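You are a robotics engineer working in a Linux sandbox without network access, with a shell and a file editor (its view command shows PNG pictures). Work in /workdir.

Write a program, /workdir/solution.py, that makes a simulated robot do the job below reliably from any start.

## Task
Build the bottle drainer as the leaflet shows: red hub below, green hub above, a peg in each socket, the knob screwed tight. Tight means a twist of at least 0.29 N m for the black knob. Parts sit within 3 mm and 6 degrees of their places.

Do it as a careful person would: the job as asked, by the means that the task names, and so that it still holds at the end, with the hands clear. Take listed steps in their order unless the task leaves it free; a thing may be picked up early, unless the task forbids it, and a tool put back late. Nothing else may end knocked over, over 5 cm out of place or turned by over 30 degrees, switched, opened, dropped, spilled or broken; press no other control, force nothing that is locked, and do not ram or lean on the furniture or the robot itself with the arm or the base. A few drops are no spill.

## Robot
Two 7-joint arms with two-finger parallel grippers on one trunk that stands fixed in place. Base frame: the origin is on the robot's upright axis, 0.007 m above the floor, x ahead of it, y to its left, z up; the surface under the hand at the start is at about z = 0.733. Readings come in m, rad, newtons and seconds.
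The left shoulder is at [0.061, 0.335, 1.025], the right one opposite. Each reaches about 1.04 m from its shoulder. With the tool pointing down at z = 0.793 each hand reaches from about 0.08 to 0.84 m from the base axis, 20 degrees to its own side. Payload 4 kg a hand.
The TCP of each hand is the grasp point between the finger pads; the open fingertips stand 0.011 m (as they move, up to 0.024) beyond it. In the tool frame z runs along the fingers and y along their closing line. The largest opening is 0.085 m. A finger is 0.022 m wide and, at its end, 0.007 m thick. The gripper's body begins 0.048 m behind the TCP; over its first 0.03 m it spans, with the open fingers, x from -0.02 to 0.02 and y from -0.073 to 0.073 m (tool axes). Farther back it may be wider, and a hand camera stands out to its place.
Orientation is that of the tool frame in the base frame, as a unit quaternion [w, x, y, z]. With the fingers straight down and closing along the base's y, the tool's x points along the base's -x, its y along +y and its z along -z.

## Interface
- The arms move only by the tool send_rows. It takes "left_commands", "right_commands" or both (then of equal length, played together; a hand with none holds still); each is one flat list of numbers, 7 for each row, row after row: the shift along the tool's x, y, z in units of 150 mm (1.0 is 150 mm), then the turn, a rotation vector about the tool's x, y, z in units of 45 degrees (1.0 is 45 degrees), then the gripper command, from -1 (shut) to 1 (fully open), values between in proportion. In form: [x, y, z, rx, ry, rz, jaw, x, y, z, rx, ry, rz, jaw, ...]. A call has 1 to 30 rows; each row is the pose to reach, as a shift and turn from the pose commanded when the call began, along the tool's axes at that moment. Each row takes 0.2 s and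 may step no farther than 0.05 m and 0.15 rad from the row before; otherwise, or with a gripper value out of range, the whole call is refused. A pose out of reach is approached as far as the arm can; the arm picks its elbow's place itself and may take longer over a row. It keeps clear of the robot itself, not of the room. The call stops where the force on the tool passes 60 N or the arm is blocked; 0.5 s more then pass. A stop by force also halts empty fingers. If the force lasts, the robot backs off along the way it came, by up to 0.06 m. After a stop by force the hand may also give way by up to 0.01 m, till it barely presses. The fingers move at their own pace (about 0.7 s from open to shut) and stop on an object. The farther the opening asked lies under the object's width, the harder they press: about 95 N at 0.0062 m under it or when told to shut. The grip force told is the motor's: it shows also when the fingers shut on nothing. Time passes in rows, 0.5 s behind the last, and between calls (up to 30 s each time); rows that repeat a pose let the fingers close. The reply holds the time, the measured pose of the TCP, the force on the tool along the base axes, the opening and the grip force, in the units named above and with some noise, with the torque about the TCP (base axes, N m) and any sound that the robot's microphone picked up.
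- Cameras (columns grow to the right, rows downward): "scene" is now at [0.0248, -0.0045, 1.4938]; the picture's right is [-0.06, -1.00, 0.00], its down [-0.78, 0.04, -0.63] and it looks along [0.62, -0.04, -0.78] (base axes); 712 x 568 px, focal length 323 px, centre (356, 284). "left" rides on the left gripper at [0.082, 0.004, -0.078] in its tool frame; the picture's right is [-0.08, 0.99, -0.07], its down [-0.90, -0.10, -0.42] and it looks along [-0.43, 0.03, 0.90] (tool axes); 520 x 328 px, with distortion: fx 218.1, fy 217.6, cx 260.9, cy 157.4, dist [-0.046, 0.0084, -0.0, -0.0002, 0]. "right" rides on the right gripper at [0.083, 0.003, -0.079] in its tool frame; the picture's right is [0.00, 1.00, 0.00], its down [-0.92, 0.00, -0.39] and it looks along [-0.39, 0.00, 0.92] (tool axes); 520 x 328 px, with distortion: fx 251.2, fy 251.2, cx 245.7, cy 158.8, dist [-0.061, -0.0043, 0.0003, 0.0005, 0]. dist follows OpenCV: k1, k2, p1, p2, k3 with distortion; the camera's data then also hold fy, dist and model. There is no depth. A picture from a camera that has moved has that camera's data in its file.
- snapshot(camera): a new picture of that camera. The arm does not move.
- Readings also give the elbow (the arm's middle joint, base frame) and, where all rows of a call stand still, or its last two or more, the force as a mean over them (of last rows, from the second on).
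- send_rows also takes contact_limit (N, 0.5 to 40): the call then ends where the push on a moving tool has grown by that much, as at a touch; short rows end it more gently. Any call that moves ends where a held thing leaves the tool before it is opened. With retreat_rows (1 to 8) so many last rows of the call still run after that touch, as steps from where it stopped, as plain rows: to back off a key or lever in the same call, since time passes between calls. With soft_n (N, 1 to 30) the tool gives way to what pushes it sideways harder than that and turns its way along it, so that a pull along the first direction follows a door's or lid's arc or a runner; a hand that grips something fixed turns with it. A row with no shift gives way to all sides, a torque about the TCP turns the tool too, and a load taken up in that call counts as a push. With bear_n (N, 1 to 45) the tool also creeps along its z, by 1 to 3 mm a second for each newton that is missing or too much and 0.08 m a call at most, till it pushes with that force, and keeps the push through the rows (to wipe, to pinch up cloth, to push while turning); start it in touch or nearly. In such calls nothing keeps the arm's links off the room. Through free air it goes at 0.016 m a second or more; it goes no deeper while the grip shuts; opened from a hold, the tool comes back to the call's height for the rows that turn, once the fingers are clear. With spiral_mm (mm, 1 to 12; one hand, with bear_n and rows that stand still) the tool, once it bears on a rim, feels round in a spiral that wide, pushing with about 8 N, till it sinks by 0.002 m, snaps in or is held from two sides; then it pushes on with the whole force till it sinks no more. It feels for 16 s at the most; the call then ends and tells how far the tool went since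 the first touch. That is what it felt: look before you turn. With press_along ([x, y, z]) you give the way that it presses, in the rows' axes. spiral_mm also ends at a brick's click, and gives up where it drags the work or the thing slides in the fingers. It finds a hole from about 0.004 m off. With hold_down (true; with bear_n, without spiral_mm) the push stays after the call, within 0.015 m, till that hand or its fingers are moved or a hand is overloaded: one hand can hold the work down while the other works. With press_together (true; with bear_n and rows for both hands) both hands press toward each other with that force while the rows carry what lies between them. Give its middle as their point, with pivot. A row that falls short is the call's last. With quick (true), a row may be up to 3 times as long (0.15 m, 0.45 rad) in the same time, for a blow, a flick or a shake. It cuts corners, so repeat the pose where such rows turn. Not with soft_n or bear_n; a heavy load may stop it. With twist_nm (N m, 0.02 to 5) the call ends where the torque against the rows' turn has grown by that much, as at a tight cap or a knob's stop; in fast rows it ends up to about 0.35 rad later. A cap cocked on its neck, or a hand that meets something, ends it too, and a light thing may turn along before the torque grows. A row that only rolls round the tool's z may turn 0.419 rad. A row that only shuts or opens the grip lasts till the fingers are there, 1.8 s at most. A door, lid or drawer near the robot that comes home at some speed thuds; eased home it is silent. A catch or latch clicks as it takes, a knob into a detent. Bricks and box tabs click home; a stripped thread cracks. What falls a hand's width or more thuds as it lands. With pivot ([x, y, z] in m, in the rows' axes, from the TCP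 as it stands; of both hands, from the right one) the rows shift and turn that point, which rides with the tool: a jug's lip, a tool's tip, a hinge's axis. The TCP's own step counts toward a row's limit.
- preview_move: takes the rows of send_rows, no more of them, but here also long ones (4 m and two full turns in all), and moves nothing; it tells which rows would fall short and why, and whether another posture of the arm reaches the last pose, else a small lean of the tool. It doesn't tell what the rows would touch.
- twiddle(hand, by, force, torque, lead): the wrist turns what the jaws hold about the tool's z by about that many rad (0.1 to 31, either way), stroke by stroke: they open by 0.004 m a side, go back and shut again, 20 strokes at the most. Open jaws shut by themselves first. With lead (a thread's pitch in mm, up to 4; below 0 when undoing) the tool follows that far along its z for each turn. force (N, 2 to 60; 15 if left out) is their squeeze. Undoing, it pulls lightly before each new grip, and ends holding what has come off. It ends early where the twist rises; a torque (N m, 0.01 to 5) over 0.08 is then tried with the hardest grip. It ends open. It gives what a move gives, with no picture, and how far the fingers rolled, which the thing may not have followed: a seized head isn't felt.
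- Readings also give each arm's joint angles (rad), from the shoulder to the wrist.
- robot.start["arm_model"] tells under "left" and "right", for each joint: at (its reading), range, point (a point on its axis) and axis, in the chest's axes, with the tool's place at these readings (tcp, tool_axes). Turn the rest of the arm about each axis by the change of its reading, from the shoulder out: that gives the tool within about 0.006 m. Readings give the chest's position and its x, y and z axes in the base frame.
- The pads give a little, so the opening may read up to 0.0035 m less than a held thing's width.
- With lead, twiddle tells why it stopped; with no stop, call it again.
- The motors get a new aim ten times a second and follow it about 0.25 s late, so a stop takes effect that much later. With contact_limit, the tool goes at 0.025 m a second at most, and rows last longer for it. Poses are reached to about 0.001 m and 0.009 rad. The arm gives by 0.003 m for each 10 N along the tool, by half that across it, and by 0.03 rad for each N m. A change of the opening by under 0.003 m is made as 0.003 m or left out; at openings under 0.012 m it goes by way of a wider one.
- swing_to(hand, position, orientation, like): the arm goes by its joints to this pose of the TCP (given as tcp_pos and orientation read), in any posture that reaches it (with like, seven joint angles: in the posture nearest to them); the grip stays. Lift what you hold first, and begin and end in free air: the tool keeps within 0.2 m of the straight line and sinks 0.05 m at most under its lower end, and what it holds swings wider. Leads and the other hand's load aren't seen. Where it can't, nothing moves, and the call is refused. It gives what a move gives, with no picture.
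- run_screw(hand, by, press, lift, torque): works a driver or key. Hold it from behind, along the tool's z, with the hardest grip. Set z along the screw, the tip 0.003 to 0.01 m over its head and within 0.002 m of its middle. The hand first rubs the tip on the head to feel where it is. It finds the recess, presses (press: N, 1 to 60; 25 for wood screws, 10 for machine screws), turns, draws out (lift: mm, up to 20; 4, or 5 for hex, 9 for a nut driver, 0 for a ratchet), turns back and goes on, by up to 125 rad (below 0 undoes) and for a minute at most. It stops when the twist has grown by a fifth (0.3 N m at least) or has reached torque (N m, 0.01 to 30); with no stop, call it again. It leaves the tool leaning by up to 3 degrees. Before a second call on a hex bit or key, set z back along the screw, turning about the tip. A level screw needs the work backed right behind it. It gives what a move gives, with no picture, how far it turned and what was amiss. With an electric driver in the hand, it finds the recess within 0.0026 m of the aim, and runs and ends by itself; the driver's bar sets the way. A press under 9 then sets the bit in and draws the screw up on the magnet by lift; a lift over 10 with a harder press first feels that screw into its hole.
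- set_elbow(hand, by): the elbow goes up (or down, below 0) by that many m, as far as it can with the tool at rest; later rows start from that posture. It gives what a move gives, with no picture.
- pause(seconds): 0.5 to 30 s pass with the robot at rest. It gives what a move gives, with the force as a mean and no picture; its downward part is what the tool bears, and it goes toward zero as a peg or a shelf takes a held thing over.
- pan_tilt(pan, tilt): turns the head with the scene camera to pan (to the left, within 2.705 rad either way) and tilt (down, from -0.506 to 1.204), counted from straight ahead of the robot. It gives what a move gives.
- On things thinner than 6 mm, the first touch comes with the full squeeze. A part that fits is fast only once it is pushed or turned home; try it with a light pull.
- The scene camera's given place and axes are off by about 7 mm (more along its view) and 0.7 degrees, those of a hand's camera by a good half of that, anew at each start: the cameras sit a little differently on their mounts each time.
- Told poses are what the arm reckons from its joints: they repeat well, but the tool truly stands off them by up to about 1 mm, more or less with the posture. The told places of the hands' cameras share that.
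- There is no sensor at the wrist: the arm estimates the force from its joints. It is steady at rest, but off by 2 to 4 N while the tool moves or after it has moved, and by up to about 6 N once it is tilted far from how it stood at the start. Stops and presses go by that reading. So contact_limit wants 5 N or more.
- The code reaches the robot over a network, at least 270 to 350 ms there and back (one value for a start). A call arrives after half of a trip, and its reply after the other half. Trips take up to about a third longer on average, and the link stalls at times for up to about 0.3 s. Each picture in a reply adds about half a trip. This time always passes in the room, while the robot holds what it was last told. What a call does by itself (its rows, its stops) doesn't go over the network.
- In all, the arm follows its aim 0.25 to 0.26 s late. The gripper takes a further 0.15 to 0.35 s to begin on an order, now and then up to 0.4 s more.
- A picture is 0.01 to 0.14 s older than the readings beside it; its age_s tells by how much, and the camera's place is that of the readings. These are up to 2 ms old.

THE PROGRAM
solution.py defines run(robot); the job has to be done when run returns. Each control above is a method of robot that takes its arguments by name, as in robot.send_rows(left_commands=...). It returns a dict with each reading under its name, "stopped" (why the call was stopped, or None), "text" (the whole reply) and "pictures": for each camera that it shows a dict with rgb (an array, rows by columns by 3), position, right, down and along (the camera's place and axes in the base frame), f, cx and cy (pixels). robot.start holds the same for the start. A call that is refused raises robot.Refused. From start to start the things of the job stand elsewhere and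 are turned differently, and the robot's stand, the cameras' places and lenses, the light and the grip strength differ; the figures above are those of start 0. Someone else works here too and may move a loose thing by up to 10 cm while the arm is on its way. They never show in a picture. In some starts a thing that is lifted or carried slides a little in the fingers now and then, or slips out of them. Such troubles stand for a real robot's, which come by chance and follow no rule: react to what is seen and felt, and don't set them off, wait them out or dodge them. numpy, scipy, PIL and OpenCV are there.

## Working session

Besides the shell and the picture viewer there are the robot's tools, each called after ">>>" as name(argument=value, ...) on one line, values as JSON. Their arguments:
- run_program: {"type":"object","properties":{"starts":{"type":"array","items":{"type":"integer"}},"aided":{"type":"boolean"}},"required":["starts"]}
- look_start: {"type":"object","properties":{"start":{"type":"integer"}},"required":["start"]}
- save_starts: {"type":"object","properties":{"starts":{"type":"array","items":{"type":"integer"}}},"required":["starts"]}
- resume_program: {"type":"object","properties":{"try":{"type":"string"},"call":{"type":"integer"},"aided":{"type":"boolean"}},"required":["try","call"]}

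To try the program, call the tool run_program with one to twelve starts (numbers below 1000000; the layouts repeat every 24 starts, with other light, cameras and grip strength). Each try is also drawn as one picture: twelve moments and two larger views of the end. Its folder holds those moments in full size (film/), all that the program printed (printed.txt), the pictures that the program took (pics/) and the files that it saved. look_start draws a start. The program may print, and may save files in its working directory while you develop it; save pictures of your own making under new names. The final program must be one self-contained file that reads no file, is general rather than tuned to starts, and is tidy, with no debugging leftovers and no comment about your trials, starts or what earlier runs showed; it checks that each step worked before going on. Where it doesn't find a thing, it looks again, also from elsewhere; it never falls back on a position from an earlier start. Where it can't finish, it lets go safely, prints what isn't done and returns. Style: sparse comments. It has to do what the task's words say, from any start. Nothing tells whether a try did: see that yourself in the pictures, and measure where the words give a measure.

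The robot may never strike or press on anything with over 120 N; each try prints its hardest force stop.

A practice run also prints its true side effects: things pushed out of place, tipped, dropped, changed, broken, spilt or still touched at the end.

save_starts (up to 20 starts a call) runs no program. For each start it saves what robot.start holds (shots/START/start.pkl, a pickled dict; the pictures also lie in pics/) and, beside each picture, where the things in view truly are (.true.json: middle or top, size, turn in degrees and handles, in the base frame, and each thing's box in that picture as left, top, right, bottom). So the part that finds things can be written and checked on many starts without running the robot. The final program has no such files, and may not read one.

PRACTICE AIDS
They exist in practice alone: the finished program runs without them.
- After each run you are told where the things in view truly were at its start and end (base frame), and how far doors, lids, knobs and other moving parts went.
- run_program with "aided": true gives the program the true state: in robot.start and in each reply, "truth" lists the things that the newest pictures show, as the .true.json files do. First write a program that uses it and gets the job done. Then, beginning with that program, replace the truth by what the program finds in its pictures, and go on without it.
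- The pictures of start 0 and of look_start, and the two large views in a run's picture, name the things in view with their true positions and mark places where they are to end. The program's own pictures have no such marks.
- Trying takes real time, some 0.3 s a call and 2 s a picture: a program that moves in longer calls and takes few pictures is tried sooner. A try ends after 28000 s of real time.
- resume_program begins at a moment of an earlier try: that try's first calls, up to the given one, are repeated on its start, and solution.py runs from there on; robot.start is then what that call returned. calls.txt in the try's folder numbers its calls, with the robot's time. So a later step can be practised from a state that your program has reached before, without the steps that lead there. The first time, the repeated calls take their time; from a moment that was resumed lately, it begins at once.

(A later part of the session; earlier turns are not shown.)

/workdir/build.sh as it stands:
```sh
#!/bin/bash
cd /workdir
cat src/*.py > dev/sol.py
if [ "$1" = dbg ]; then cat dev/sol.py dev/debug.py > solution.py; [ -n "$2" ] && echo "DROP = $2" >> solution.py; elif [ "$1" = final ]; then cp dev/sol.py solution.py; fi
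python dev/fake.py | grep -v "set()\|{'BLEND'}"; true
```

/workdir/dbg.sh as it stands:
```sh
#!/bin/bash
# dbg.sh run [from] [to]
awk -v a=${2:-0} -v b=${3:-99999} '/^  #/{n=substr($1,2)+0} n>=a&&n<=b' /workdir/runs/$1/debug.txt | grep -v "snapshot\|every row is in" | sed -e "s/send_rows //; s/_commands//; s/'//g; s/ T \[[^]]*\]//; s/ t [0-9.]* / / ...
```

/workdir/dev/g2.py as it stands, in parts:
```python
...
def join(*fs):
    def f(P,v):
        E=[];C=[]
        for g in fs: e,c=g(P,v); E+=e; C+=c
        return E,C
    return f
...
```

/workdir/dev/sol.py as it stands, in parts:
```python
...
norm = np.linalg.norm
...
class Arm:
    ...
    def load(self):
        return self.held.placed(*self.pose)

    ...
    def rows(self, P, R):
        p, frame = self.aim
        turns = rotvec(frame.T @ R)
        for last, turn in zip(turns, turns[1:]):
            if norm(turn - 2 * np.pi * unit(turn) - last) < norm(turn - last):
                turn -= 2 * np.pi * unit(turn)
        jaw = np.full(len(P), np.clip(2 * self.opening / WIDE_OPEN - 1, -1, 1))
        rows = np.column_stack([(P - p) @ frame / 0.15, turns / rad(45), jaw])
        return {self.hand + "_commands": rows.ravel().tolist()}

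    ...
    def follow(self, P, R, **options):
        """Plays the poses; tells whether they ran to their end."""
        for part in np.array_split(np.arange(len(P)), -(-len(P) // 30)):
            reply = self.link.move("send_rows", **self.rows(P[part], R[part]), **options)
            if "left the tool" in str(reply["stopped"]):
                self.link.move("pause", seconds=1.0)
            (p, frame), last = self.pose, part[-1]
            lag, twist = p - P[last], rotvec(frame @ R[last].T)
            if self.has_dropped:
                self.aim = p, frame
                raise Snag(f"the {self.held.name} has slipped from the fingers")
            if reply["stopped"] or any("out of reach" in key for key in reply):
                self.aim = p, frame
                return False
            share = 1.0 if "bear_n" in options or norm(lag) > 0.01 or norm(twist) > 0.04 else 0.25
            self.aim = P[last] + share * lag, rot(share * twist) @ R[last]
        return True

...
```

```bash
cd /workdir && awk -v a=697 -v b=742 '/^  #/{n=substr($1,2)+0} n>=a&&n<=b' runs/020_start121/debug.txt | sed -e "s/send_rows //; s/_commands//; s/'//g; s/ t [0-9.]* / /; s/, /,/g" | cut -c1-290
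```

```text
  #697 {right: 1} p [0.678,-0.0093,0.9717] F [-3.8,-3.1,1.9] T [-0.12,-0.35,-0.2] w 0.0416 37.4 q [0.4,0.8,-0.3,1.0,0.4,1.1,2.4] 
  #698 {right: 17,bear_n: 32,twist_nm: 0.48,press_along: [0.18,0.0,0.98]} p [0.6854,0.0078,0.9702] F [-0.6,11.9,29.4] T [-0.61,-0.72,0.22] w 0.042 36.8 q [0.6,1.0,-0.0,0.5,0.4,1.5,1.7] 
TURNED 0.79 False h -8.5
  #699 {right: 1} p [0.6842,-0.0022,0.9406] F [0.4,2.9,0.2] T [0.06,-0.02,0.06] w 0.0608 1.3 q [0.6,1.0,-0.0,0.6,0.4,1.5,1.7] 
  #700 {right: 2} p [0.6792,-0.0062,0.9795] F [0.4,1.1,1.7] T [-0.06,-0.07,-0.15] w 0.0608 0.5 q [0.6,1.0,-0.0,0.5,0.4,1.6,1.8] 
  #701 {right: 7} p [0.6779,-0.0076,0.978] F [-1.7,0.4,1.3] T [-0.2,-0.08,-0.14] w 0.0604 0.1 q [0.4,0.8,-0.3,1.0,0.4,1.1,2.5] 
  #702 {right: 1} p [0.6777,-0.0074,0.9715] F [-2.4,0.2,1.5] T [-0.01,-0.22,-0.14] w 0.0604 0.0 q [0.4,0.8,-0.3,1.0,0.4,1.1,2.5] 
  #703 {right: 1} p [0.6776,-0.0074,0.9711] F [-2.2,0.2,1.6] T [-0.02,-0.2,-0.12] w 0.0604 0.0 q [0.4,0.8,-0.3,1.0,0.4,1.1,2.5] 
  #704 {right: 1} p [0.6785,-0.0111,0.9717] F [-4.6,-3.4,2.7] T [0.08,-0.19,-0.23] w 0.0412 36.7 q [0.4,0.8,-0.3,1.0,0.4,1.1,2.5] 
  #705 {right: 17,bear_n: 32,twist_nm: 0.48,press_along: [0.18,0.0,0.98]} p [0.6863,0.0062,0.9701] F [1.2,11.3,31.3] T [-0.54,-0.62,0.24] w 0.0412 36.8 q [0.6,1.0,-0.0,0.5,0.4,1.5,1.8] 
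TURNED 0.79 False h -8.6
  #706 {right: 1} p [0.6837,-0.003,0.9396] F [-1.0,2.9,-1.5] T [-0.08,-0.12,0.06] w 0.06 1.0 q [0.6,1.0,-0.0,0.6,0.4,1.5,1.7] 
  #707 {right: 2} p [0.6789,-0.0051,0.9797] F [-0.4,4.8,-3.7] T [-0.49,-0.21,-0.19] w 0.06 1.0 q [0.6,1.0,-0.0,0.5,0.4,1.6,1.8] 
  #708 {right: 7} p [0.6781,-0.0086,0.9801] F [-2.4,0.2,-0.2] T [-0.04,-0.25,-0.17] w 0.06 0.0 q [0.4,0.8,-0.3,1.0,0.4,1.1,2.5] 
  #709 {right: 1} p [0.6779,-0.0075,0.9708] F [-0.4,-0.5,0.9] T [0.04,0.12,-0.17] w 0.06 0.1 q [0.4,0.8,-0.3,1.0,0.4,1.1,2.5] 
  #710 {right: 1} p [0.678,-0.0081,0.9714] F [-2.4,1.1,-1.6] T [-0.2,-0.31,-0.18] w 0.06 0.0 q [0.4,0.8,-0.3,1.0,0.4,1.1,2.5] 
  #711 {right: 1} p [0.6782,-0.0118,0.9722] F [-5.5,-3.1,3.5] T [-0.43,-0.25,-0.37] w 0.04 36.6 q [0.4,0.8,-0.3,1.0,0.4,1.1,2.5] 
  #712 {right: 18,bear_n: 32,twist_nm: 0.48,press_along: [0.18,0.0,0.98]} p [0.6865,0.0089,0.9708] F [-2.2,0.7,1.3] T [0.02,-0.29,-0.06] w 0.04 36.5 q [0.6,1.0,-0.0,0.6,0.4,1.5,1.8] [stopped in row 18 (right hand): the torque grew by the amount asked; the commanded pose is now the measured
TURNED 0.77 True h -7.8
  #713 {right: 1} p [0.6869,0.0084,0.9707] F [-2.3,0.7,1.9] T [-0.11,-0.21,-0.14] w 0.0604 0.1 q [0.6,1.0,-0.0,0.6,0.4,1.5,1.7] 
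  #714 {right: 1} p [0.6793,-0.0018,0.9773] F [1.9,6.8,-2.5] T [-0.21,0.02,-0.06] w 0.0612 2.6 q [0.6,1.0,-0.0,0.5,0.4,1.6,1.8] 
  #715 {right: 7} p [0.6779,-0.0101,0.9808] F [-0.5,-1.2,-0.1] T [0.14,-0.15,-0.12] w 0.0604 0.0 q [0.4,0.8,-0.3,1.0,0.4,1.1,2.5] 
  #716 {right: 1} p [0.6779,-0.0081,0.9709] F [-2.3,-1.3,-0.6] T [0.17,-0.37,0.03] w 0.0604 0.1 q [0.4,0.8,-0.3,1.0,0.4,1.1,2.5] 
  #717 {right: 1} p [0.6779,-0.0081,0.971] F [-2.3,-1.2,-1.0] T [0.16,-0.39,0.02] w 0.0604 0.1 q [0.4,0.8,-0.3,1.0,0.4,1.1,2.5] 
  #718 {right: 1} p [0.6779,-0.0106,0.9714] F [-3.2,-3.0,2.3] T [-0.33,-0.19,-0.24] w 0.0392 36.7 q [0.4,0.8,-0.3,1.0,0.4,1.1,2.5] 
  #719 {right: 18,bear_n: 32,twist_nm: 0.48,press_along: [0.18,0.0,0.98]} p [0.6867,0.0103,0.9699] F [-2.6,0.5,-0.1] T [-0.12,-0.43,-0.08] w 0.0392 36.4 q [0.6,1.0,-0.0,0.6,0.4,1.5,1.8] [stopped in row 18 (right hand): the torque grew by the amount asked; the commanded pose is now the meas
TURNED 0.77 True h -8.7
  #720 {right: 1} p [0.6866,0.0096,0.9699] F [-1.7,-0.5,0.1] T [-0.01,-0.23,0.03] w 0.0604 0.0 q [0.6,1.0,-0.0,0.6,0.4,1.5,1.7] 
  #721 {right: 1} p [0.6796,-0.0022,0.9774] F [4.0,5.8,-3.3] T [-0.12,0.39,-0.16] w 0.0612 1.2 q [0.6,1.0,-0.0,0.5,0.4,1.6,1.8] 
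  #722 {right: 7} p [0.6776,-0.0102,0.9805] F [-1.9,0.4,0.6] T [0.0,-0.25,-0.2] w 0.0608 0.0 q [0.4,0.8,-0.3,1.0,0.4,1.1,2.5] 
  #723 {right: 1} p [0.678,-0.0079,0.9707] F [-1.9,-0.5,1.3] T [0.13,-0.2,-0.06] w 0.0604 0.0 q [0.4,0.8,-0.3,1.0,0.4,1.1,2.5] 
  #724 {right: 1} p [0.6786,-0.0076,0.9706] F [-2.3,0.1,0.1] T [-0.12,-0.3,0.04] w 0.0604 0.0 q [0.4,0.8,-0.3,1.0,0.4,1.1,2.5] 
  #725 {right: 1} p [0.6789,-0.011,0.9718] F [-3.5,-3.0,1.8] T [0.0,0.04,-0.27] w 0.0392 36.7 q [0.4,0.8,-0.3,1.0,0.4,1.1,2.5] 
  #726 {right: 18,bear_n: 32,twist_nm: 0.48,press_along: [0.18,0.0,0.98]} p [0.6857,0.0083,0.9703] F [-3.1,-2.4,1.8] T [0.16,-0.41,0.24] w 0.0388 34.5 q [0.6,0.9,-0.0,0.7,0.4,1.4,1.8] [stopped in row 16 (right hand): the torque grew by the amount asked; the commanded pose is now the measur
TURNED 0.68 True h -8.3
  #727 {right: 1} p [0.6866,0.0077,0.9699] F [-2.0,-0.9,0.4] T [0.05,-0.18,0.0] w 0.0604 0.1 q [0.6,0.9,-0.0,0.7,0.4,1.4,1.8] 
  #728 {right: 1} p [0.6793,-0.0024,0.9789] F [2.1,4.4,-0.4] T [-0.07,0.11,-0.12] w 0.0612 2.2 q [0.6,1.0,-0.1,0.6,0.4,1.5,1.9] 
  #729 {right: 7} p [0.6777,-0.0104,0.9791] F [-2.0,-0.2,1.9] T [0.0,-0.22,-0.23] w 0.0604 0.1 q [0.4,0.8,-0.3,1.0,0.4,1.1,2.6] 
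  #730 {right: 1} p [0.678,-0.0083,0.971] F [-1.2,-0.8,1.0] T [-0.1,-0.12,-0.1] w 0.0604 0.0 q [0.4,0.8,-0.3,1.0,0.4,1.1,2.6] 
  #731 {right: 1} p [0.678,-0.0083,0.9705] F [-2.0,-1.3,1.1] T [0.12,-0.11,-0.11] w 0.0604 0.1 q [0.4,0.8,-0.3,1.0,0.4,1.1,2.6] 
  #732 {right: 1} p [0.6785,-0.0107,0.9713] F [-2.9,-3.0,1.9] T [-0.09,-0.08,-0.17] w 0.0356 36.8 q [0.4,0.8,-0.3,1.0,0.4,1.1,2.6] 
  #733 {right: 19,bear_n: 32,twist_nm: 0.48,press_along: [0.18,-0.0,0.98]} p [0.6802,0.0018,0.97] F [-5.3,-1.0,1.8] T [0.18,-0.41,0.02] w 0.0336 36.5 q [0.5,0.8,-0.2,1.0,0.4,1.1,2.2] [stopped in row 10 (right hand): the torque grew by the amount asked; the commanded pose is now the measure
TURNED 0.33 True h -8.6
  #734 {right: 1} p [0.6812,0.0018,0.9693] F [-3.2,0.1,0.9] T [-0.1,-0.28,-0.11] w 0.0604 0.0 q [0.5,0.8,-0.2,1.0,0.4,1.1,2.2] 
  #735 {right: 1} p [0.6785,-0.0063,0.979] F [0.3,0.4,0.1] T [0.04,0.16,-0.28] w 0.0604 0.1 q [0.5,0.8,-0.2,0.9,0.4,1.2,2.3] 
  #736 {right: 2} p [0.6787,-0.0072,0.9789] F [-0.3,1.0,1.1] T [-0.19,0.15,-0.19] w 0.0604 0.1 q [0.5,0.8,-0.2,0.9,0.4,1.2,2.3] 
  #737 {right: 1} p [0.6779,-0.0062,0.9706] F [-1.7,1.2,0.4] T [-0.15,-0.01,-0.16] w 0.0604 0.0 q [0.5,0.8,-0.2,0.9,0.4,1.2,2.3] 
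  #738 {right: 1} p [0.6778,-0.0067,0.9705] F [0.1,0.4,-0.3] T [-0.17,0.01,-0.11] w 0.0604 0.0 q [0.5,0.8,-0.2,0.9,0.4,1.2,2.2] 
  #739 {right: 1} p [0.6765,-0.0041,0.9729] F [-4.7,2.0,2.5] T [-0.11,-0.09,-0.11] w 0.0 26.7 q [0.5,0.8,-0.2,0.9,0.4,1.2,2.2] 
SNAG the knob has slipped from the fingers
SNAG the knob isnt where it should be
  #740 preview_move {right: 23} [every row is in reach]
  #741 {right: 23} p [0.6526,-0.0643,0.9989] F [-1.6,-0.7,0.8] T [0.09,-0.08,0.05] w 0.0 28.4 q [0.4,0.7,-0.2,1.1,0.3,1.2,2.2] [stopped in row 2 (right hand): the held thing left the tool; the commanded pose is now the measured one]
  #742 pause {seconds: 1.0} p [0.6524,-0.0641,0.9989] F [-2.3,-1.0,0.3] T [0.09,-0.26,0.06] w 0.0 27.8 q [0.4,0.7,-0.2,1.1,0.3,1.2,2.2] 
```

```bash
cd /workdir && cat dev/util.py | head -60; cat dev/resume.py; ls runs | wc -l; du -sh runs
```

```text
import pickle, json, sys, time
from sol import *
np.set_printoptions(precision=4,suppress=True,linewidth=170)
FULL_BLOCK=group(with_pegs(Thing("block",BLOCK,[0,0,0],np.eye(3),1.))).shape
def start(i):
    s=pickle.load(open(f'/workdir/shots/{i}/start.pkl','rb')); s['truth']=json.load(open(f'/workdir/shots/{i}/pics/000_scene.true.json'))['things']; return s
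def true_things(T):
    b=[t for t in T if t['name']=='drainer base'][0]; z=b['centre'][2]-b['size'][2]/2; z=(z+b['foot_top_z'][0])/2; s=(b['size'][0]/.216+b['size'][2]/.211+b['size'][1]/.2106)/3; out={}
    for t in T:
        for n,sh,off in(('drainer base',BASE,30),('red hub',RED_HUB,0),('green hub',GREEN_HUB,30),('black knob',KNOB,0)):
            if t['name']==n: out[n]=Thing(n,sh,[*t['centre'][:2],z],about(UP,rad(t['yaw']+off)),s)
    P=np.array([t['centre'] for t in T if 'peg' in t['name']])
    if len(P)==12:
        for k in (0,1):
            Q=P[6*k:6*k+6]; d=Q[2]+Q[5]-Q[0]-Q[3]; out['block%d'%k]=Thing('block',FULL_BLOCK,[*Q.mean(0)[:2],z],about(UP,np.arctan2(d[1],d[0])),s)
    return out
def overlay(v,things,s=2,solids=(),gamma=.7,masked=True):
    im=cv2.resize(v.rgb[...,::-1],None,fx=s,fy=s,interpolation=cv2.INTER_CUBIC); im=(255*(im/255.)**gamma).astype(np.uint8)
    for t in things:
        oth=[x for o in things if o is not t and o.name!='fingers' for x in o.solids]+list(solids)
        _,uv,n=v.contour(t,oth,masked and t.name!='fingers'); sup=v.support(uv,n,1.)
        for p,w in zip(uv,sup): cv2.circle(im,tuple(np.round((p+.5)*s-.5).astype(int).tolist()),1 if s>1 else 0,(255,255,0) if w>.5 else (255,0,255),-1)
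    return im
def tile(ims,cols,out='/workdir/view/a.png'):
    ims=list(ims)
    while len(ims)%cols: ims.append(ims[0]*0)
    cv2.imwrite(out,np.vstack([np.hstack(ims[i:i+cols]) for i in range(0,len(ims),cols)]))
def cams(s): return {c:Camera(s,c) for c in('scene','left','right')}
def mkview(C,r,name=None,readings=None):
    name=name or list(r['pictures'])[0]; return View(C[name],r['pictures'][name],readings or r.get('last',r))
def load(run):
    return pickle.load(open(f'/workdir/runs/{run}/log.pkl','rb'))
def log_views(L,C):
    out={}; last=L[0][2]
    for i,(n,kw,r) in enumerate(L):
        if n=='snapshot': out[i]=View(C[kw['camera']],r['pictures'][kw['camera']],last); out[i].truth=r.get('truth')
        elif isinstance(r,dict) and 'left_tcp_pos' in r: last=r
    return out
SHAPES={'base':BASE,'peg':PEG,'knob':KNOB,'block':BLOCK,'leaflet':LEAFLET,'red hub':RED_HUB,'green hub':GREEN_HUB}
class Replay:
    class Refused(Exception): pass
    class End(BaseException): pass
    def __init__(s,L,on=None): s.L=L; s.i=0; s.start=L[0][2]; s.on=on
    def __getattr__(s,name):
        def call(**kw):
            s.i+=1
            if s.i>=len(s.L) or s.L[s.i][0]!=name: raise s.End(s.i,name)
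            if s.on: s.on(s.i)
            if isinstance(s.L[s.i][2],str): raise s.Refused(s.L[s.i][2])
            return s.L[s.i][2]
        return call
def states(run):
    """program state just before each snapshot, by replaying the run's own code"""
    import os
    f=f'/workdir/runs/{run}/states.pkl'; L=load(run)
    if not os.path.exists(f):
        src=open(f'/workdir/runs/{run}/solution.py').read(); G={'note':lambda *a:None,'print':lambda *a:None}; exec(src,G); G['_SPY']=type('S',(),{'truth':None}); out={}
        def on(i):
            if L[i][0]=='snapshot':
                d=lambda t:t and (t.name,t.p,t.R,t.scale,job.things.index(t.seat.host) if t.seat and t.seat.host in job.things else None)
"""resume.py run call [extra code] : solution.py that goes on from the state of that run before that call"""
from util import *
import base64,os
run,n=sys.argv[1],int(sys.argv[2]); L=load(run); G={'print':lambda *a:None}; exec(open(f'/workdir/runs/{run}/solution.py').read(),G); G['_SPY']=type('S',(),{'truth':None})
job=G['Job'](Replay(L[:n]))
try: job.build()
except Replay.End as e: print('state at',e)
T=job.things; d=lambda t:t and (t.name,t.p,t.R,t.scale,t.seat and (T.index(t.seat.host),t.seat.host.seats.index(t.seat)),t.fitted)
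S=dict(things=[d(t) for t in T],lost=[T.index(t) for t in job.lost],places=job.places,table=job.table,clutter=[(c.a,c.b,c.radius) for c in job.clutter],
  cams={k:c.__dict__ for k,c in job.link.cameras.items()},arms=[(a.aim,a.opening,d(a.held)) for a in job.arms],readings={k:v for k,v in job.link.readings.items() if k not in('pictures','truth')})
os.system('/workdir/build.sh dbg')
open('/workdir/solution.py','a').write('''
import base64
_S=_pickle.loads(base64.b64decode(%r))
def _li(s,robot):
    s.robot,s.readings,s.cameras=robot,_S['readings'],{}
    for k,v in _S['cams'].items(): s.cameras[k]=Camera.__new__(Camera); s.cameras[k].__dict__.update(v)
Link.__init__=_li
def _restore(r,b,job,robot):
    SH={'base':BASE,'peg':PEG,'knob':KNOB,'block':BLOCK,'leaflet':LEAFLET,'red hub':RED_HUB,'green hub':GREEN_HUB}; mk=lambda d:d and Thing(d[0],SH[d[0]],*d[1:4])
    T=job.things=[mk(d) for d in _S['things']]
    for t,d in zip(T,_S['things']): t.seat=d[4] and T[d[4][0]].seats[d[4][1]]; t.fitted=d[5]
    job.base=T[0]; job.lost=[T[i] for i in _S['lost']]; job.places=_S['places']; job.table=_S['table']; job.clutter=[Cylinder(*c) for c in _S['clutter']]
    for a,(aim,o,h) in zip(job.arms,_S['arms']): a.aim,a.opening,a.held=aim,o,mk(h)
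_hook(Job,'__init__',_restore)
def _stop_after(n):
    c=[0]
    def f(*a):
        c[0]+=1
        if c[0]>=n: raise RuntimeError('enough')
    _hook(Job,'confirm',f)
%s
'''%(base64.b64encode(pickle.dumps(S)).decode(),' '.join(sys.argv[3:])))
55
4.3G	runs
```

```bash
cd /workdir && cat > dev/s1.py <<'E'
import pickle,sys,glob,numpy as np
from scipy.spatial.transform import Rotation as Ro
np.set_printoptions(precision=1,suppress=True,linewidth=200)
for d in sorted(glob.glob('/workdir/runs/020_*')):
    L=pickle.load(open(d+'/log.pkl','rb')); out=[]
    for i,(n,kw,r) in enumerate(L):
        if 'twist_nm' in kw and not r['stopped']:
            h='left' if 'left_commands' in kw else 'right'
            g=lambda r,k: np.array(r[h+'_'+k])
            r0,r2=L[i-1][2],L[i+1][2]
            R=lambda r: Ro.from_quat(np.roll(g(r,'orientation'),-1)).as_matrix()
            out.append('%d press %d dir %s z1 %s dp %s dF %s dTz %.2f grip %d'%(i,kw['bear_n'],np.round(100*R(r0)@kw['press_along']),np.round(100*R(r)[:,2]),1e3*(g(r2,'tcp_pos')-g(r,'tcp_pos')),g(r,'ft_force')-g(r2,'ft_force'),g(r,'wrist_torque')[2]-g(r0,'wrist_torque')[2],g(r,'grasp_force')))
    print(d[-3:]); print('\n'.join([out[3]]+out[-2:]))
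E
python dev/s1.py
```

```text
114
407 press 12 dir [   4.    8. -100.] z1 [-16.  -8. -98.] dp [ 0.   0.  -0.1] dF [ 2.4  0.7 11.3] dTz -0.03 grip 44
470 press 32 dir [  -1.    9. -100.] z1 [ 20.  -0. -98.] dp [-0.1  0.   0. ] dF [-7.7  4.8 32.1] dTz -0.14 grip 43
477 press 32 dir [  -0.    8. -100.] z1 [ 19.  -1. -98.] dp [0. 0. 0.] dF [-8.2  4.  31.4] dTz 0.35 grip 43
116
379 press 12 dir [  -3.    8. -100.] z1 [ 17.  -7. -98.] dp [0.  0.  0.1] dF [-2.6  0.3 11.1] dTz 0.07 grip 72
484 press 32 dir [  -7.    6. -100.] z1 [ 13.  13. -98.] dp [0.1 0.  0.1] dF [-1.4  0.5 31.4] dTz 0.07 grip 70
491 press 32 dir [  -7.    6. -100.] z1 [ 12.  13. -98.] dp [ 0.4  0.  -0.5] dF [ 0.9 -0.1 32.2] dTz 0.24 grip 79
117
403 press 12 dir [   6.    6. -100.] z1 [-17.  -3. -98.] dp [0.  0.  0.1] dF [-3.7  1.3 11.2] dTz -0.08 grip 93
480 press 32 dir [  -2.    8. -100.] z1 [ 18.   3. -98.] dp [ 0.  -0.1  0. ] dF [-5.6  0.2 30.5] dTz -0.01 grip 94
487 press 32 dir [  -1.    8. -100.] z1 [ 18.   2. -98.] dp [ 0.1  0.  -0.1] dF [-6.5  2.2 30.8] dTz 0.31 grip 87
118
377 press 12 dir [   4.   -8. -100.] z1 [  3.  17. -99.] dp [ 0.   0.  -0.1] dF [-0.1 -0.6 10.2] dTz 0.30 grip 88
419 press 32 dir [   8.    3. -100.] z1 [  7. -16. -99.] dp [0. 0. 0.] dF [-6.6 -2.1 31.1] dTz -0.05 grip 86
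426 press 32 dir [   8.    3. -100.] z1 [  7. -16. -98.] dp [0.1 0.  0.1] dF [-2.9  3.  29.4] dTz 0.23 grip 87
119
384 press 12 dir [   0.   -0. -100.] z1 [   0.    1. -100.] dp [0.1 0.  0. ] dF [-1.9 -1.6 11.6] dTz 0.06 grip 32
419 press 32 dir [   0.    0. -100.] z1 [   1.   -0. -100.] dp [ 0.  -0.1  0. ] dF [-6.1 -4.3 31.9] dTz -0.01 grip 32
426 press 32 dir [   0.   -0. -100.] z1 [   0.    0. -100.] dp [ 0.  -0.1  0. ] dF [-5.7 -4.8 30.9] dTz 0.17 grip 32
120
430 press 12 dir [  -0.   -0. -100.] z1 [   1.    0. -100.] dp [0.  0.  0.1] dF [-3.6 -3.  12. ] dTz -0.22 grip 75
486 press 32 dir [  -0.    0. -100.] z1 [   1.    0. -100.] dp [ 0.  -0.1  0. ] dF [-5.2 -6.6 29.5] dTz 0.06 grip 76
493 press 32 dir [  -0.    0. -100.] z1 [   1.   -0. -100.] dp [ 0.  -0.1  0. ] dF [-6.3 -5.8 30.4] dTz -0.11 grip 76
121
369 press 12 dir [ 17.   1. -99.] z1 [ 25. -23. -94.] dp [0. 0. 0.] dF [-4.5 -1.7 10.8] dTz 0.09 grip 36
698 press 32 dir [ 17.   0. -99.] z1 [ 29. -21. -93.] dp [ -1.2 -10.  -29.6] dF [-1.   9.  29.2] dTz 0.42 grip 36
705 press 32 dir [ 17.   1. -99.] z1 [ 29. -21. -93.] dp [ -2.6  -9.2 -30.5] dF [ 2.2  8.4 32.8] dTz 0.47 grip 36
122
374 press 12 dir [   0.   -0. -100.] z1 [   0.    0. -100.] dp [ 0.  -0.1 -0.1] dF [-3.  -3.2 11.3] dTz 0.15 grip 30
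472 press 24 dir [   0.    0. -100.] z1 [   1.    0. -100.] dp [1.1 0.1 0. ] dF [-4.  -3.5 22.6] dTz -0.08 grip 31
479 press 24 dir [   0.    0. -100.] z1 [   1.    0. -100.] dp [ 1.1 -0.1 -0.2] dF [-5.  -2.8 21.4] dTz 0.00 grip 31
123
368 press 12 dir [  -1.    9. -100.] z1 [ -1. -17. -99.] dp [0. 0. 0.] dF [ 1.9  0.  10.7] dTz -0.02 grip 62
410 press 32 dir [  -6.    6. -100.] z1 [ 16.  12. -98.] dp [ 0.1 -0.1  0. ] dF [-4.5 -3.2 30.4] dTz -0.08 grip 62
417 press 32 dir [  -6.    7. -100.] z1 [ 16.  12. -98.] dp [-0.1  0.   0. ] dF [-6.3 -4.7 31.5] dTz 0.04 grip 62
124
366 press 12 dir [  -0.    0. -100.] z1 [  -0.   -0. -100.] dp [ 0.1  0.  -0.1] dF [ 2.3  0.8 11. ] dTz -0.03 grip 96
457 press 32 dir [   0.    0. -100.] z1 [   0.   -0. -100.] dp [0. 0. 0.] dF [-3.1 -1.9 31.1] dTz 0.04 grip 87
464 press 32 dir [   0.   -0. -100.] z1 [   0.   -0. -100.] dp [0.  0.  0.1] dF [-3.6 -4.3 34.1] dTz 0.32 grip 87
125
435 press 12 dir [  -3.   -8. -100.] z1 [ 16.  10. -98.] dp [ 0.6  0.2 -0.1] dF [ 6.  1. 12.] dTz -0.19 grip 39
526 press 32 dir [   3.   -9. -100.] z1 [-16.  -6. -99.] dp [0.  0.1 0. ] dF [ 0.4  5.9 34. ] dTz 0.07 grip 39
533 press 32 dir [   2.   -9. -100.] z1 [-16.  -4. -99.] dp [0.  0.1 0.1] dF [ 1.3  4.8 28.5] dTz 0.28 grip 39
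126
367 press 12 dir [   4.   -8. -100.] z1 [  3.  17. -98.] dp [-0.1  0.   0. ] dF [-5.3 -2.2 12.3] dTz 0.06 grip 82
444 press 32 dir [   9.   -1. -100.] z1 [ -2. -18. -98.] dp [-0.1  0.1  0. ] dF [-11.   -3.4  33. ] dTz 0.01 grip 77
451 press 32 dir [   9.   -1. -100.] z1 [ -3. -17. -99.] dp [0. 0. 0.] dF [-7.2 -0.2 32.4] dTz 0.06 grip 85
```

```bash
cd /workdir && sed -i "s/runs\/020_\*/runs\/'+sys.argv[1]+'/; s/\[out\[3\]\]+out\[-2:\]/out[int(sys.argv[2]):]/" dev/s1.py && python dev/s1.py 020_start121 28; python - <<'E'
import pickle
L=pickle.load(open('/workdir/runs/020_start121/log.pkl','rb'))
for i in (698,699,700):
    print(i,[l for l in L[i][2]['text'].split('\n') if not l.startswith(('left','chest','head'))]); print(L[i][1]['right_commands'][-7:])
E
```

```text
121
544 press 12 dir [ 17.   0. -99.] z1 [ 25. -24. -94.] dp [ 0.  -0.1  0. ] dF [-5.9 -1.8 10.5] dTz 0.12 grip 36
551 press 12 dir [ 17.   0. -99.] z1 [ 24. -24. -94.] dp [ 0.  -0.1  0. ] dF [-5.2 -1.  10.3] dTz 0.41 grip 36
558 press 12 dir [ 16.   0. -99.] z1 [ 24. -23. -94.] dp [ 0.1 -0.1  0. ] dF [-2.9 -0.9  9.4] dTz 0.23 grip 36
565 press 12 dir [ 17.   0. -99.] z1 [ 25. -24. -94.] dp [ 0.1  0.  -0.1] dF [-2.8  0.6 10. ] dTz 0.33 grip 36
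572 press 32 dir [ 17.   0. -99.] z1 [ 26. -23. -94.] dp [0. 0. 0.] dF [-8.8  0.1 30.5] dTz 0.02 grip 36
579 press 32 dir [ 16.   1. -99.] z1 [ 26. -23. -94.] dp [0. 0. 0.] dF [-12.3   1.7  29.5] dTz 0.03 grip 36
586 press 32 dir [ 17.   0. -99.] z1 [ 26. -24. -94.] dp [ 0.   0.  -0.1] dF [-7.   4.8 29.7] dTz 0.05 grip 36
593 press 32 dir [ 17.   1. -99.] z1 [ 27. -23. -94.] dp [0.  0.1 0. ] dF [-9.1  3.8 28.5] dTz 0.10 grip 36
600 press 32 dir [ 17.   1. -99.] z1 [ 26. -23. -94.] dp [ 0.   0.  -0.1] dF [-11.6   2.9  29.3] dTz 0.01 grip 36
607 press 32 dir [ 17.   1. -99.] z1 [ 26. -22. -94.] dp [0. 0. 0.] dF [-7.8  5.2 29.2] dTz 0.06 grip 36
614 press 32 dir [ 17.   1. -99.] z1 [ 27. -23. -94.] dp [ 0.   0.  -0.1] dF [-5.7  7.6 29.9] dTz 0.08 grip 37
621 press 32 dir [ 17.   1. -99.] z1 [ 28. -23. -93.] dp [0.1 0.  0. ] dF [-8.   7.6 29.9] dTz 0.22 grip 36
628 press 32 dir [ 17.   2. -99.] z1 [ 28. -21. -93.] dp [ 0.   0.1 -0.2] dF [-4.  10.8 29.9] dTz -0.10 grip 36
635 press 32 dir [ 17.   2. -99.] z1 [ 28. -22. -93.] dp [-0.1  0.1 -0.2] dF [-6.6 10.7 29.6] dTz 0.23 grip 36
642 press 32 dir [ 17.   2. -99.] z1 [ 27. -23. -93.] dp [0.  0.1 0. ] dF [-5.3 12.4 30.5] dTz 0.20 grip 36
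649 press 32 dir [ 17.   1. -99.] z1 [ 27. -23. -93.] dp [ 0.   0.1 -0.1] dF [-7.7 11.1 31.2] dTz 0.01 grip 36
656 press 32 dir [ 17.   1. -99.] z1 [ 28. -23. -93.] dp [0. 0. 0.] dF [-2.5 13.4 29.3] dTz 0.20 grip 36
663 press 32 dir [ 17.   1. -99.] z1 [ 29. -23. -93.] dp [0.  0.1 0. ] dF [-0.6  5.1 30.8] dTz 0.37 grip 36
670 press 32 dir [ 17.   1. -99.] z1 [ 28. -22. -93.] dp [ 0.   0.  -0.1] dF [-2.2 10.3 29.7] dTz 0.40 grip 36
677 press 32 dir [ 17.   1. -99.] z1 [ 29. -21. -93.] dp [0.1 0.1 0. ] dF [ 0.  12.3 30.3] dTz 0.21 grip 36
684 press 32 dir [ 17.   1. -99.] z1 [ 27. -24. -93.] dp [0. 0. 0.] dF [ 3.4  3.  31.9] dTz 0.30 grip 36
691 press 32 dir [ 17.   0. -99.] z1 [ 29. -23. -93.] dp [ -2.3  -7.5 -30.8] dF [ 1.9  7.3 29.5] dTz 0.29 grip 36
698 press 32 dir [ 17.   0. -99.] z1 [ 29. -21. -93.] dp [ -1.2 -10.  -29.6] dF [-1.   9.  29.2] dTz 0.42 grip 36
705 press 32 dir [ 17.   1. -99.] z1 [ 29. -21. -93.] dp [ -2.6  -9.2 -30.5] dF [ 2.2  8.4 32.8] dTz 0.47 grip 36
698 ['time: 1261.8', 'right_tcp_pos: [0.6854, 0.0078, 0.9702]', 'right_orientation: [0.178, 0.355, 0.917, -0.048]', 'right_ft_force: [-0.6, 11.9, 29.4]', 'right_wrist_torque: [-0.61, -0.72, 0.22]', 'right_width: 0.042', 'right_grasp_force: 36.8', 'right_joint angles: [0.637, 1.012, -0.024, 0.525, 0.375, 1.499, 1.744]', 'right_elbow: [0.3498, -0.1218, 1.2479]', "right joints allow a turn about the tool's z of: [5.061, -1.396]"]
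[-0.009219092302274405, 0.020784750792578705, 0.0033455204770936986, 0.34105636969196723, -3.3795777230680665e-05, 0.940042845592892, -1.0]
699 ['time: 1263.3', 'right_tcp_pos: [0.6842, -0.0022, 0.9406]', 'right_orientation: [0.16, 0.359, 0.917, -0.06]', 'right_ft_force: [0.4, 2.9, 0.2]', 'right_mean force: [0.05, 6.32, 12.21]', 'right_wrist_torque: [0.06, -0.02, 0.06]', 'right_width: 0.0608', 'right_grasp_force: 1.3', 'right_joint angles: [0.62, 1.035, -0.031, 0.562, 0.365, 1.478, 1.738]', 'right_elbow: [0.3569, -0.124, 1.2398]', "right joints allow a turn about the tool's z of: [5.061, -1.396]"]
[0.0, 0.0, 0.0, 0.0, 0.0, 0.0, 0.4117647058823528]
700 ['time: 1264.5', 'right_tcp_pos: [0.6792, -0.0062, 0.9795]', 'right_orientation: [0.162, 0.356, 0.918, -0.064]', 'right_ft_force: [0.4, 1.1, 1.7]', 'right_wrist_torque: [-0.06, -0.07, -0.15]', 'right_width: 0.0608', 'right_grasp_force: 0.5', 'right_joint angles: [0.623, 1.012, -0.03, 0.487, 0.37, 1.573, 1.777]', 'right_elbow: [0.353, -0.1261, 1.2478]', "right joints allow a turn about the tool's z of: [5.061, -1.396]"]
[-0.0718262387483861, -0.03211329631230337, -0.24621031512143784, -8.114797673350907e-06, -0.0049863558650778735, -0.018234035545893295, 0.4117647058823528]
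```

```bash
cd /workdir && cat > dev/s2.py <<'E'
import pickle,sys,glob,os,numpy as np
from scipy.spatial.transform import Rotation as Ro
np.set_printoptions(precision=2,suppress=True,linewidth=200)
D=[]
for d in sorted(glob.glob('/workdir/runs/0*')):
    if not os.path.exists(d+'/debug.txt') or 'TURNED' not in open(d+'/debug.txt').read(): continue
    L=pickle.load(open(d+'/log.pkl','rb'))
    for i,(n,kw,r) in enumerate(L[:-1]):
        if 'twist_nm' in kw and isinstance(r,dict):
            h='left' if 'left_commands' in kw else 'right'
            g=lambda r,k: np.array(r[h+'_'+k])
            r0,r2=L[i-1][2],L[i+1][2]
            R=lambda r: Ro.from_quat(np.roll(g(r,'orientation'),-1)).as_matrix()
            D.append(dict(run=d.split('/')[-1],i=i,h=h,press=kw['bear_n'],dir=R(r0)@kw['press_along'],R0=R(r0),R1=R(r),p0=g(r0,'tcp_pos'),p=g(r,'tcp_pos'),F=g(r,'ft_force'),F0=g(r0,'ft_force'),F2=g(r2,'ft_force'),T=g(r,'wrist_torque'),T0=g(r0,'wrist_torque'),stop=r['stopped']))
pickle.dump(D,open('/workdir/dev/strokes.pkl','wb'))
E
python dev/s2.py; cat > dev/s3.py <<'E'
import pickle,numpy as np
np.set_printoptions(precision=2,suppress=True,linewidth=200)
D=pickle.load(open('/workdir/dev/strokes.pkl','rb'))
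print(len(D),sorted({d['run'] for d in D}))
A,b=[],[]
for d in D:
    if d['stop'] or d['press']<20 or (d['run']=='020_start121' and d['i']>600): continue
    rad=d['p'][:2]-[.061,.335*(1 if d['h']=='left' else -1)]; rad/=np.linalg.norm(rad)
    A.append(np.array([rad,d['dir'][:2],d['R1'][:2,2],d['R0'][:2,2]]).T); b.append((d['F']-d['F2'])[:2]/(d['F']-d['F2'])[2])
A=np.vstack(A); b=np.hstack(b)
for c in ([0],[0,1],[0,1,2],[0,1,2,3]):
    x=np.linalg.lstsq(A[:,c],b,rcond=None)[0]; print(x,np.std(b-A[:,c]@x),np.sqrt(np.mean(b**2)),len(b))
E
python dev/s3.py
```

```text
Traceback (most recent call last):
  File "/workdir/dev/s2.py", line 14, in <module>
    D.append(dict(run=d.split('/')[-1],i=i,h=h,press=kw['bear_n'],dir=R(r0)@kw['press_along'],R0=R(r0),R1=R(r),p0=g(r0,'tcp_pos'),p=g(r,'tcp_pos'),F=g(r,'ft_force'),F0=g(r0,'ft_force'),F2=g(r2,'ft_force'),T=g(r,'wrist_torque'),T0=g(r0,'wrist_torque'),stop=r['stopped']))
                                                                      ~^^^^
  File "/workdir/dev/s2.py", line 13, in <lambda>
    R=lambda r: Ro.from_quat(np.roll(g(r,'orientation'),-1)).as_matrix()
                                     ~^^^^^^^^^^^^^^^^^
  File "/workdir/dev/s2.py", line 11, in <lambda>
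    g=lambda r,k: np.array(r[h+'_'+k])
                           ~^^^^^^^^^
KeyError: 'right_orientation'
Traceback (most recent call last):
  File "/workdir/dev/s3.py", line 3, in <module>
    D=pickle.load(open('/workdir/dev/strokes.pkl','rb'))
                  ~~~~^^^^^^^^^^^^^^^^^^^^^^^^^^^^^^^^^
FileNotFoundError: [Errno 2] No such file or directory: '/workdir/dev/strokes.pkl'
```

```bash
cd /workdir && sed -i "s/            R=lambda r: Ro/            if any(not isinstance(x,dict) or h+'_orientation' not in x for x in (r0,r2)) or 'press_along' not in kw: continue\n&/" dev/s2.py && python dev/s2.py && python dev/s3.py
```

```text
386 ['013_start96', '014_start101', '014_start104', '014_start98', '014_start99', '015_start103', '016_start100', '016_start102', '016_start115', '016_start97', '020_start114', '020_start116', '020_start117', '020_start118', '020_start119', '020_start120', '020_start121', '020_start122', '020_start123', '020_start124', '020_start125', '020_start126']
[-0.28] 0.30231123851035757 0.36077393445769046 272
[-0.27 -0.7 ] 0.30001116577951936 0.36077393445769046 272
[-0.25 -0.65 -0.51] 0.2927625636541785 0.36077393445769046 272
[-0.21  4.21 -0.5  -2.44] 0.25510780188305426 0.36077393445769046 272
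```

```bash
cd /workdir && sed -i "s/if d\['stop'\] or/if (d['F']-d['F2'])[2]<15 or d['stop'] or/" dev/s3.py && cat >> dev/s3.py <<'E'
for run in sorted({d['run'] for d in D}):
    S=[d for d in D if d['run']==run]
    print(run,'lat12 %.0f'%np.max([np.linalg.norm((d['F']-d['F2'])[:2]) for d in S if d['press']<20 and not d['stop']]+[0]),'lat32',[int(np.linalg.norm((d['F']-d['F2'])[:2])) for d in S if d['press']>20 and not d['stop']][:12], 'stops', ''.join('x' if d['stop'] else '.' for d in S))
E
python dev/s3.py | tail -26
```

```text
[-0.23] 0.09618775029650885 0.19168155919496502 268
[-0.23 -0.76] 0.08622035920404417 0.19168155919496502 268
[-0.22 -0.74 -0.29] 0.07810072036980399 0.19168155919496502 268
[-0.22 -0.9  -0.29  0.08] 0.0779965365131594 0.19168155919496502 268
013_start96 lat12 6 lat32 [2, 5, 5, 5, 3, 5] stops ............x
014_start101 lat12 4 lat32 [7, 6, 6, 6, 6, 7, 6, 4] stops ................xx
014_start104 lat12 5 lat32 [2] stops .........xx
014_start98 lat12 6 lat32 [6, 6, 4, 3, 5, 4, 4, 4, 4] stops .................xx
014_start99 lat12 2 lat32 [] stops .
015_start103 lat12 7 lat32 [7, 5, 7] stops ...........xx
016_start100 lat12 5 lat32 [8, 2, 5, 6, 5, 5, 7, 7, 7, 9] stops .................xxx
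016_start102 lat12 6 lat32 [10, 11, 12, 12, 11, 13, 11, 9, 12] stops ...............x.xx
016_start115 lat12 4 lat32 [9, 8] stops .........xx
016_start97 lat12 5 lat32 [15, 15, 16, 15, 15, 14] stops ..................xx
020_start114 lat12 4 lat32 [10, 9, 11, 9, 9, 9] stops ..............x
020_start116 lat12 5 lat32 [4, 5, 4, 4, 5, 5, 1, 0] stops ....................x
020_start117 lat12 4 lat32 [8, 5, 7, 6, 6, 7, 6, 5, 6] stops ................x
020_start118 lat12 5 lat32 [3, 6, 4] stops ...........xx
020_start119 lat12 4 lat32 [9, 7, 7] stops ..........xx
020_start120 lat12 8 lat32 [13, 9, 10, 8, 8] stops .............xx
020_start121 lat12 9 lat32 [8, 12, 8, 9, 11, 9, 9, 11, 11, 12, 13, 13] stops ....................................................xxxx
020_start122 lat12 5 lat32 [6, 6, 8, 6, 7, 7, 7, 4, 5, 5, 5] stops .......x...........xx
020_start123 lat12 7 lat32 [7, 5, 7] stops ...........xx
020_start124 lat12 4 lat32 [8, 7, 7, 3, 6, 5, 6, 7, 3, 5] stops ..................xx
020_start125 lat12 8 lat32 [6, 4, 4, 5, 6, 7, 6, 6, 5, 4] stops ..........x.......xx
020_start126 lat12 8 lat32 [11, 13, 11, 11, 11, 8, 8, 11, 7] stops ................xx
```

```bash
cd /workdir && W=330 ./dbg.sh 020_start126 335 346; W=330 ./dbg.sh 020_start125 406 414 | tail -12; for s in 117 120 122; do grep -h -A1 "spiral" runs/020_start$s/debug.txt | sed 's/.*q \[[^]]*\]//' | cut -c1-300; done
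```

```text
HOLD  phi 10 ag 0.56 vis 1.00 d [0. 0. 0.] r [0. 0. 0.] | knob err [ 0.  -0.8 -1.5] tilt 0.1/0 dyaw 1.0
  #337 {right: 14} p [0.5426,-0.137,1.0064] F [-1.3,-0.7,-0.7] w 0.0408 83.5 
TRACK base True ag 0.75 vis 0.77 d [ 0.5  2.3 -0.2] r [-0.  0. -0.] | base err [ 1.1  1.3 -0.4] tilt 0.0/0 dyaw -1.0
  #339 {right: 2} p [0.5512,-0.1386,1.0011] F [-1.5,-0.2,0.3] w 0.0408 82.9 
  #340 {right: 3,contact_limit: 8} p [0.5514,-0.1381,0.9827] F [-0.6,-0.5,0.6] w 0.0408 82.4 ["stopped in row 3 (right hand): TOUCH
  #341 {right: 1} p [0.5514,-0.1379,0.9906] F [-1.0,-0.9,0.1] w 0.0408 82.6 
  #342 {right: 1} p [0.5439,-0.1343,0.9891] F [-0.6,0.2,0.4] w 0.0408 82.7 
  #343 {right: 2,contact_limit: 8} p [0.5446,-0.1347,0.9828] F [-0.2,-1.2,1.7] w 0.0408 82.9 ["stopped in row 2 (right hand): TOUCH
  #344 {right: 1,contact_limit: 8} p [0.5442,-0.1346,0.9828] F [-0.2,-1.1,1.1] w 0.0408 82.8 ["stopped in row 1 (right hand): TOUCH
BALKED knob base  h 3.3
  #345 {right: 1,bear_n: 8,spiral_mm: 5,press_along: [0.17,0.0,0.98]} p [0.5474,-0.1366,0.9806] F [-6.2,-4.5,6.6] w 0.0408 82.4 [the right tool went since the first touch: [0.0034,-0.002,-0.0021]]
STUD d [-0.2 -0.  -1.4] r [0. 0. 0.] h 1.2 base err [ 4.3 -0.8 -0.4] tilt 0.0/0 dyaw -1.0
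  #346 {right: 28,bear_n: 12,twist_nm: 0.48,press_along: [0.09,0.0,1.0]} p [0.5443,-0.141,0.9795] F [-6.6,-5.3,10.4] w 0.0408 83.1 
TURNED 3.40 False h 0.1
TRACK base True ag 0.77 vis 0.78 d [-1.1  0.7  0.4] r [-0.  0. -0.] | base err [ 0.1  0.2 -1.4] tilt 0.0/0 dyaw -0.3
  #407 {left: 1} p [0.4229,0.1775,0.9884] F [-0.7,-0.8,-1.7] w 0.0408 39.7 
  #408 {left: 3,contact_limit: 8} p [0.4233,0.1779,0.9718] F [-0.6,0.9,-0.5] w 0.0408 39.2 ["stopped in row 3 (left hand): TOUCH
  #409 {left: 1} p [0.4238,0.178,0.9798] F [0.6,0.7,-1.5] w 0.0408 39.8 
  #410 {left: 1} p [0.4174,0.1833,0.9771] F [-0.2,0.2,-1.8] w 0.0408 39.8 
  #411 {left: 2,contact_limit: 8} p [0.4177,0.1844,0.9718] F [-1.2,0.9,0.7] w 0.0408 39.4 ["stopped in row 2 (left hand): TOUCH
  #412 {left: 1,contact_limit: 8} p [0.4176,0.1842,0.9718] F [-1.2,1.0,0.6] w 0.0408 40.2 ["stopped in row 1 (left hand): TOUCH
BALKED knob base  h 3.2
  #413 {left: 1,bear_n: 8,spiral_mm: 5,press_along: [0.17,-0.0,0.98]} p [0.4116,0.1834,0.9702] F [3.5,2.5,7.6] w 0.0408 40.0 [the left tool went since the first touch: [-0.0059,-0.0011,-0.0016]]
STUD d [ 0.  -0.   0.1] r [0. 0. 0.] h 1.6 base err [-5.6 -0.1 -1.4] tilt 0.0/0 dyaw -0.3
  #414 {left: 30,bear_n: 12,twist_nm: 0.48,press_along: [0.08,-0.0,1.0]} p [0.4096,0.1825,0.9691] F [5.9,7.3,13.4] w 0.0408 39.9 
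TURNED 3.78 False h 0.5
 ['the left tool went since the first touch: [-0.001, 0.0016, -0.003]']
STUD d [ 0.2 -0.  -1.2] r [0. 0. 0.] h 0.2 base err [ 0.  -0.5  0.1] tilt 0.0/0 dyaw -0.1
 ['the right tool went since the first touch: [0.0008, -0.0009, 0.0005]']
STUD d [-0.   0.  -1.2] r [0. 0. 0.] h -0.7 base err [ 0.8 -0.4 -1. ] tilt 0.0/0 dyaw -1.6
 ['the right tool went since the first touch: [-0.0038, -0.003, -0.0004]']
STUD d [-0.   0.  -0.7] r [0. 0. 0.] h 1.2 base err [-3.  -2.  -0.9] tilt 0.0/0 dyaw -0.7
```

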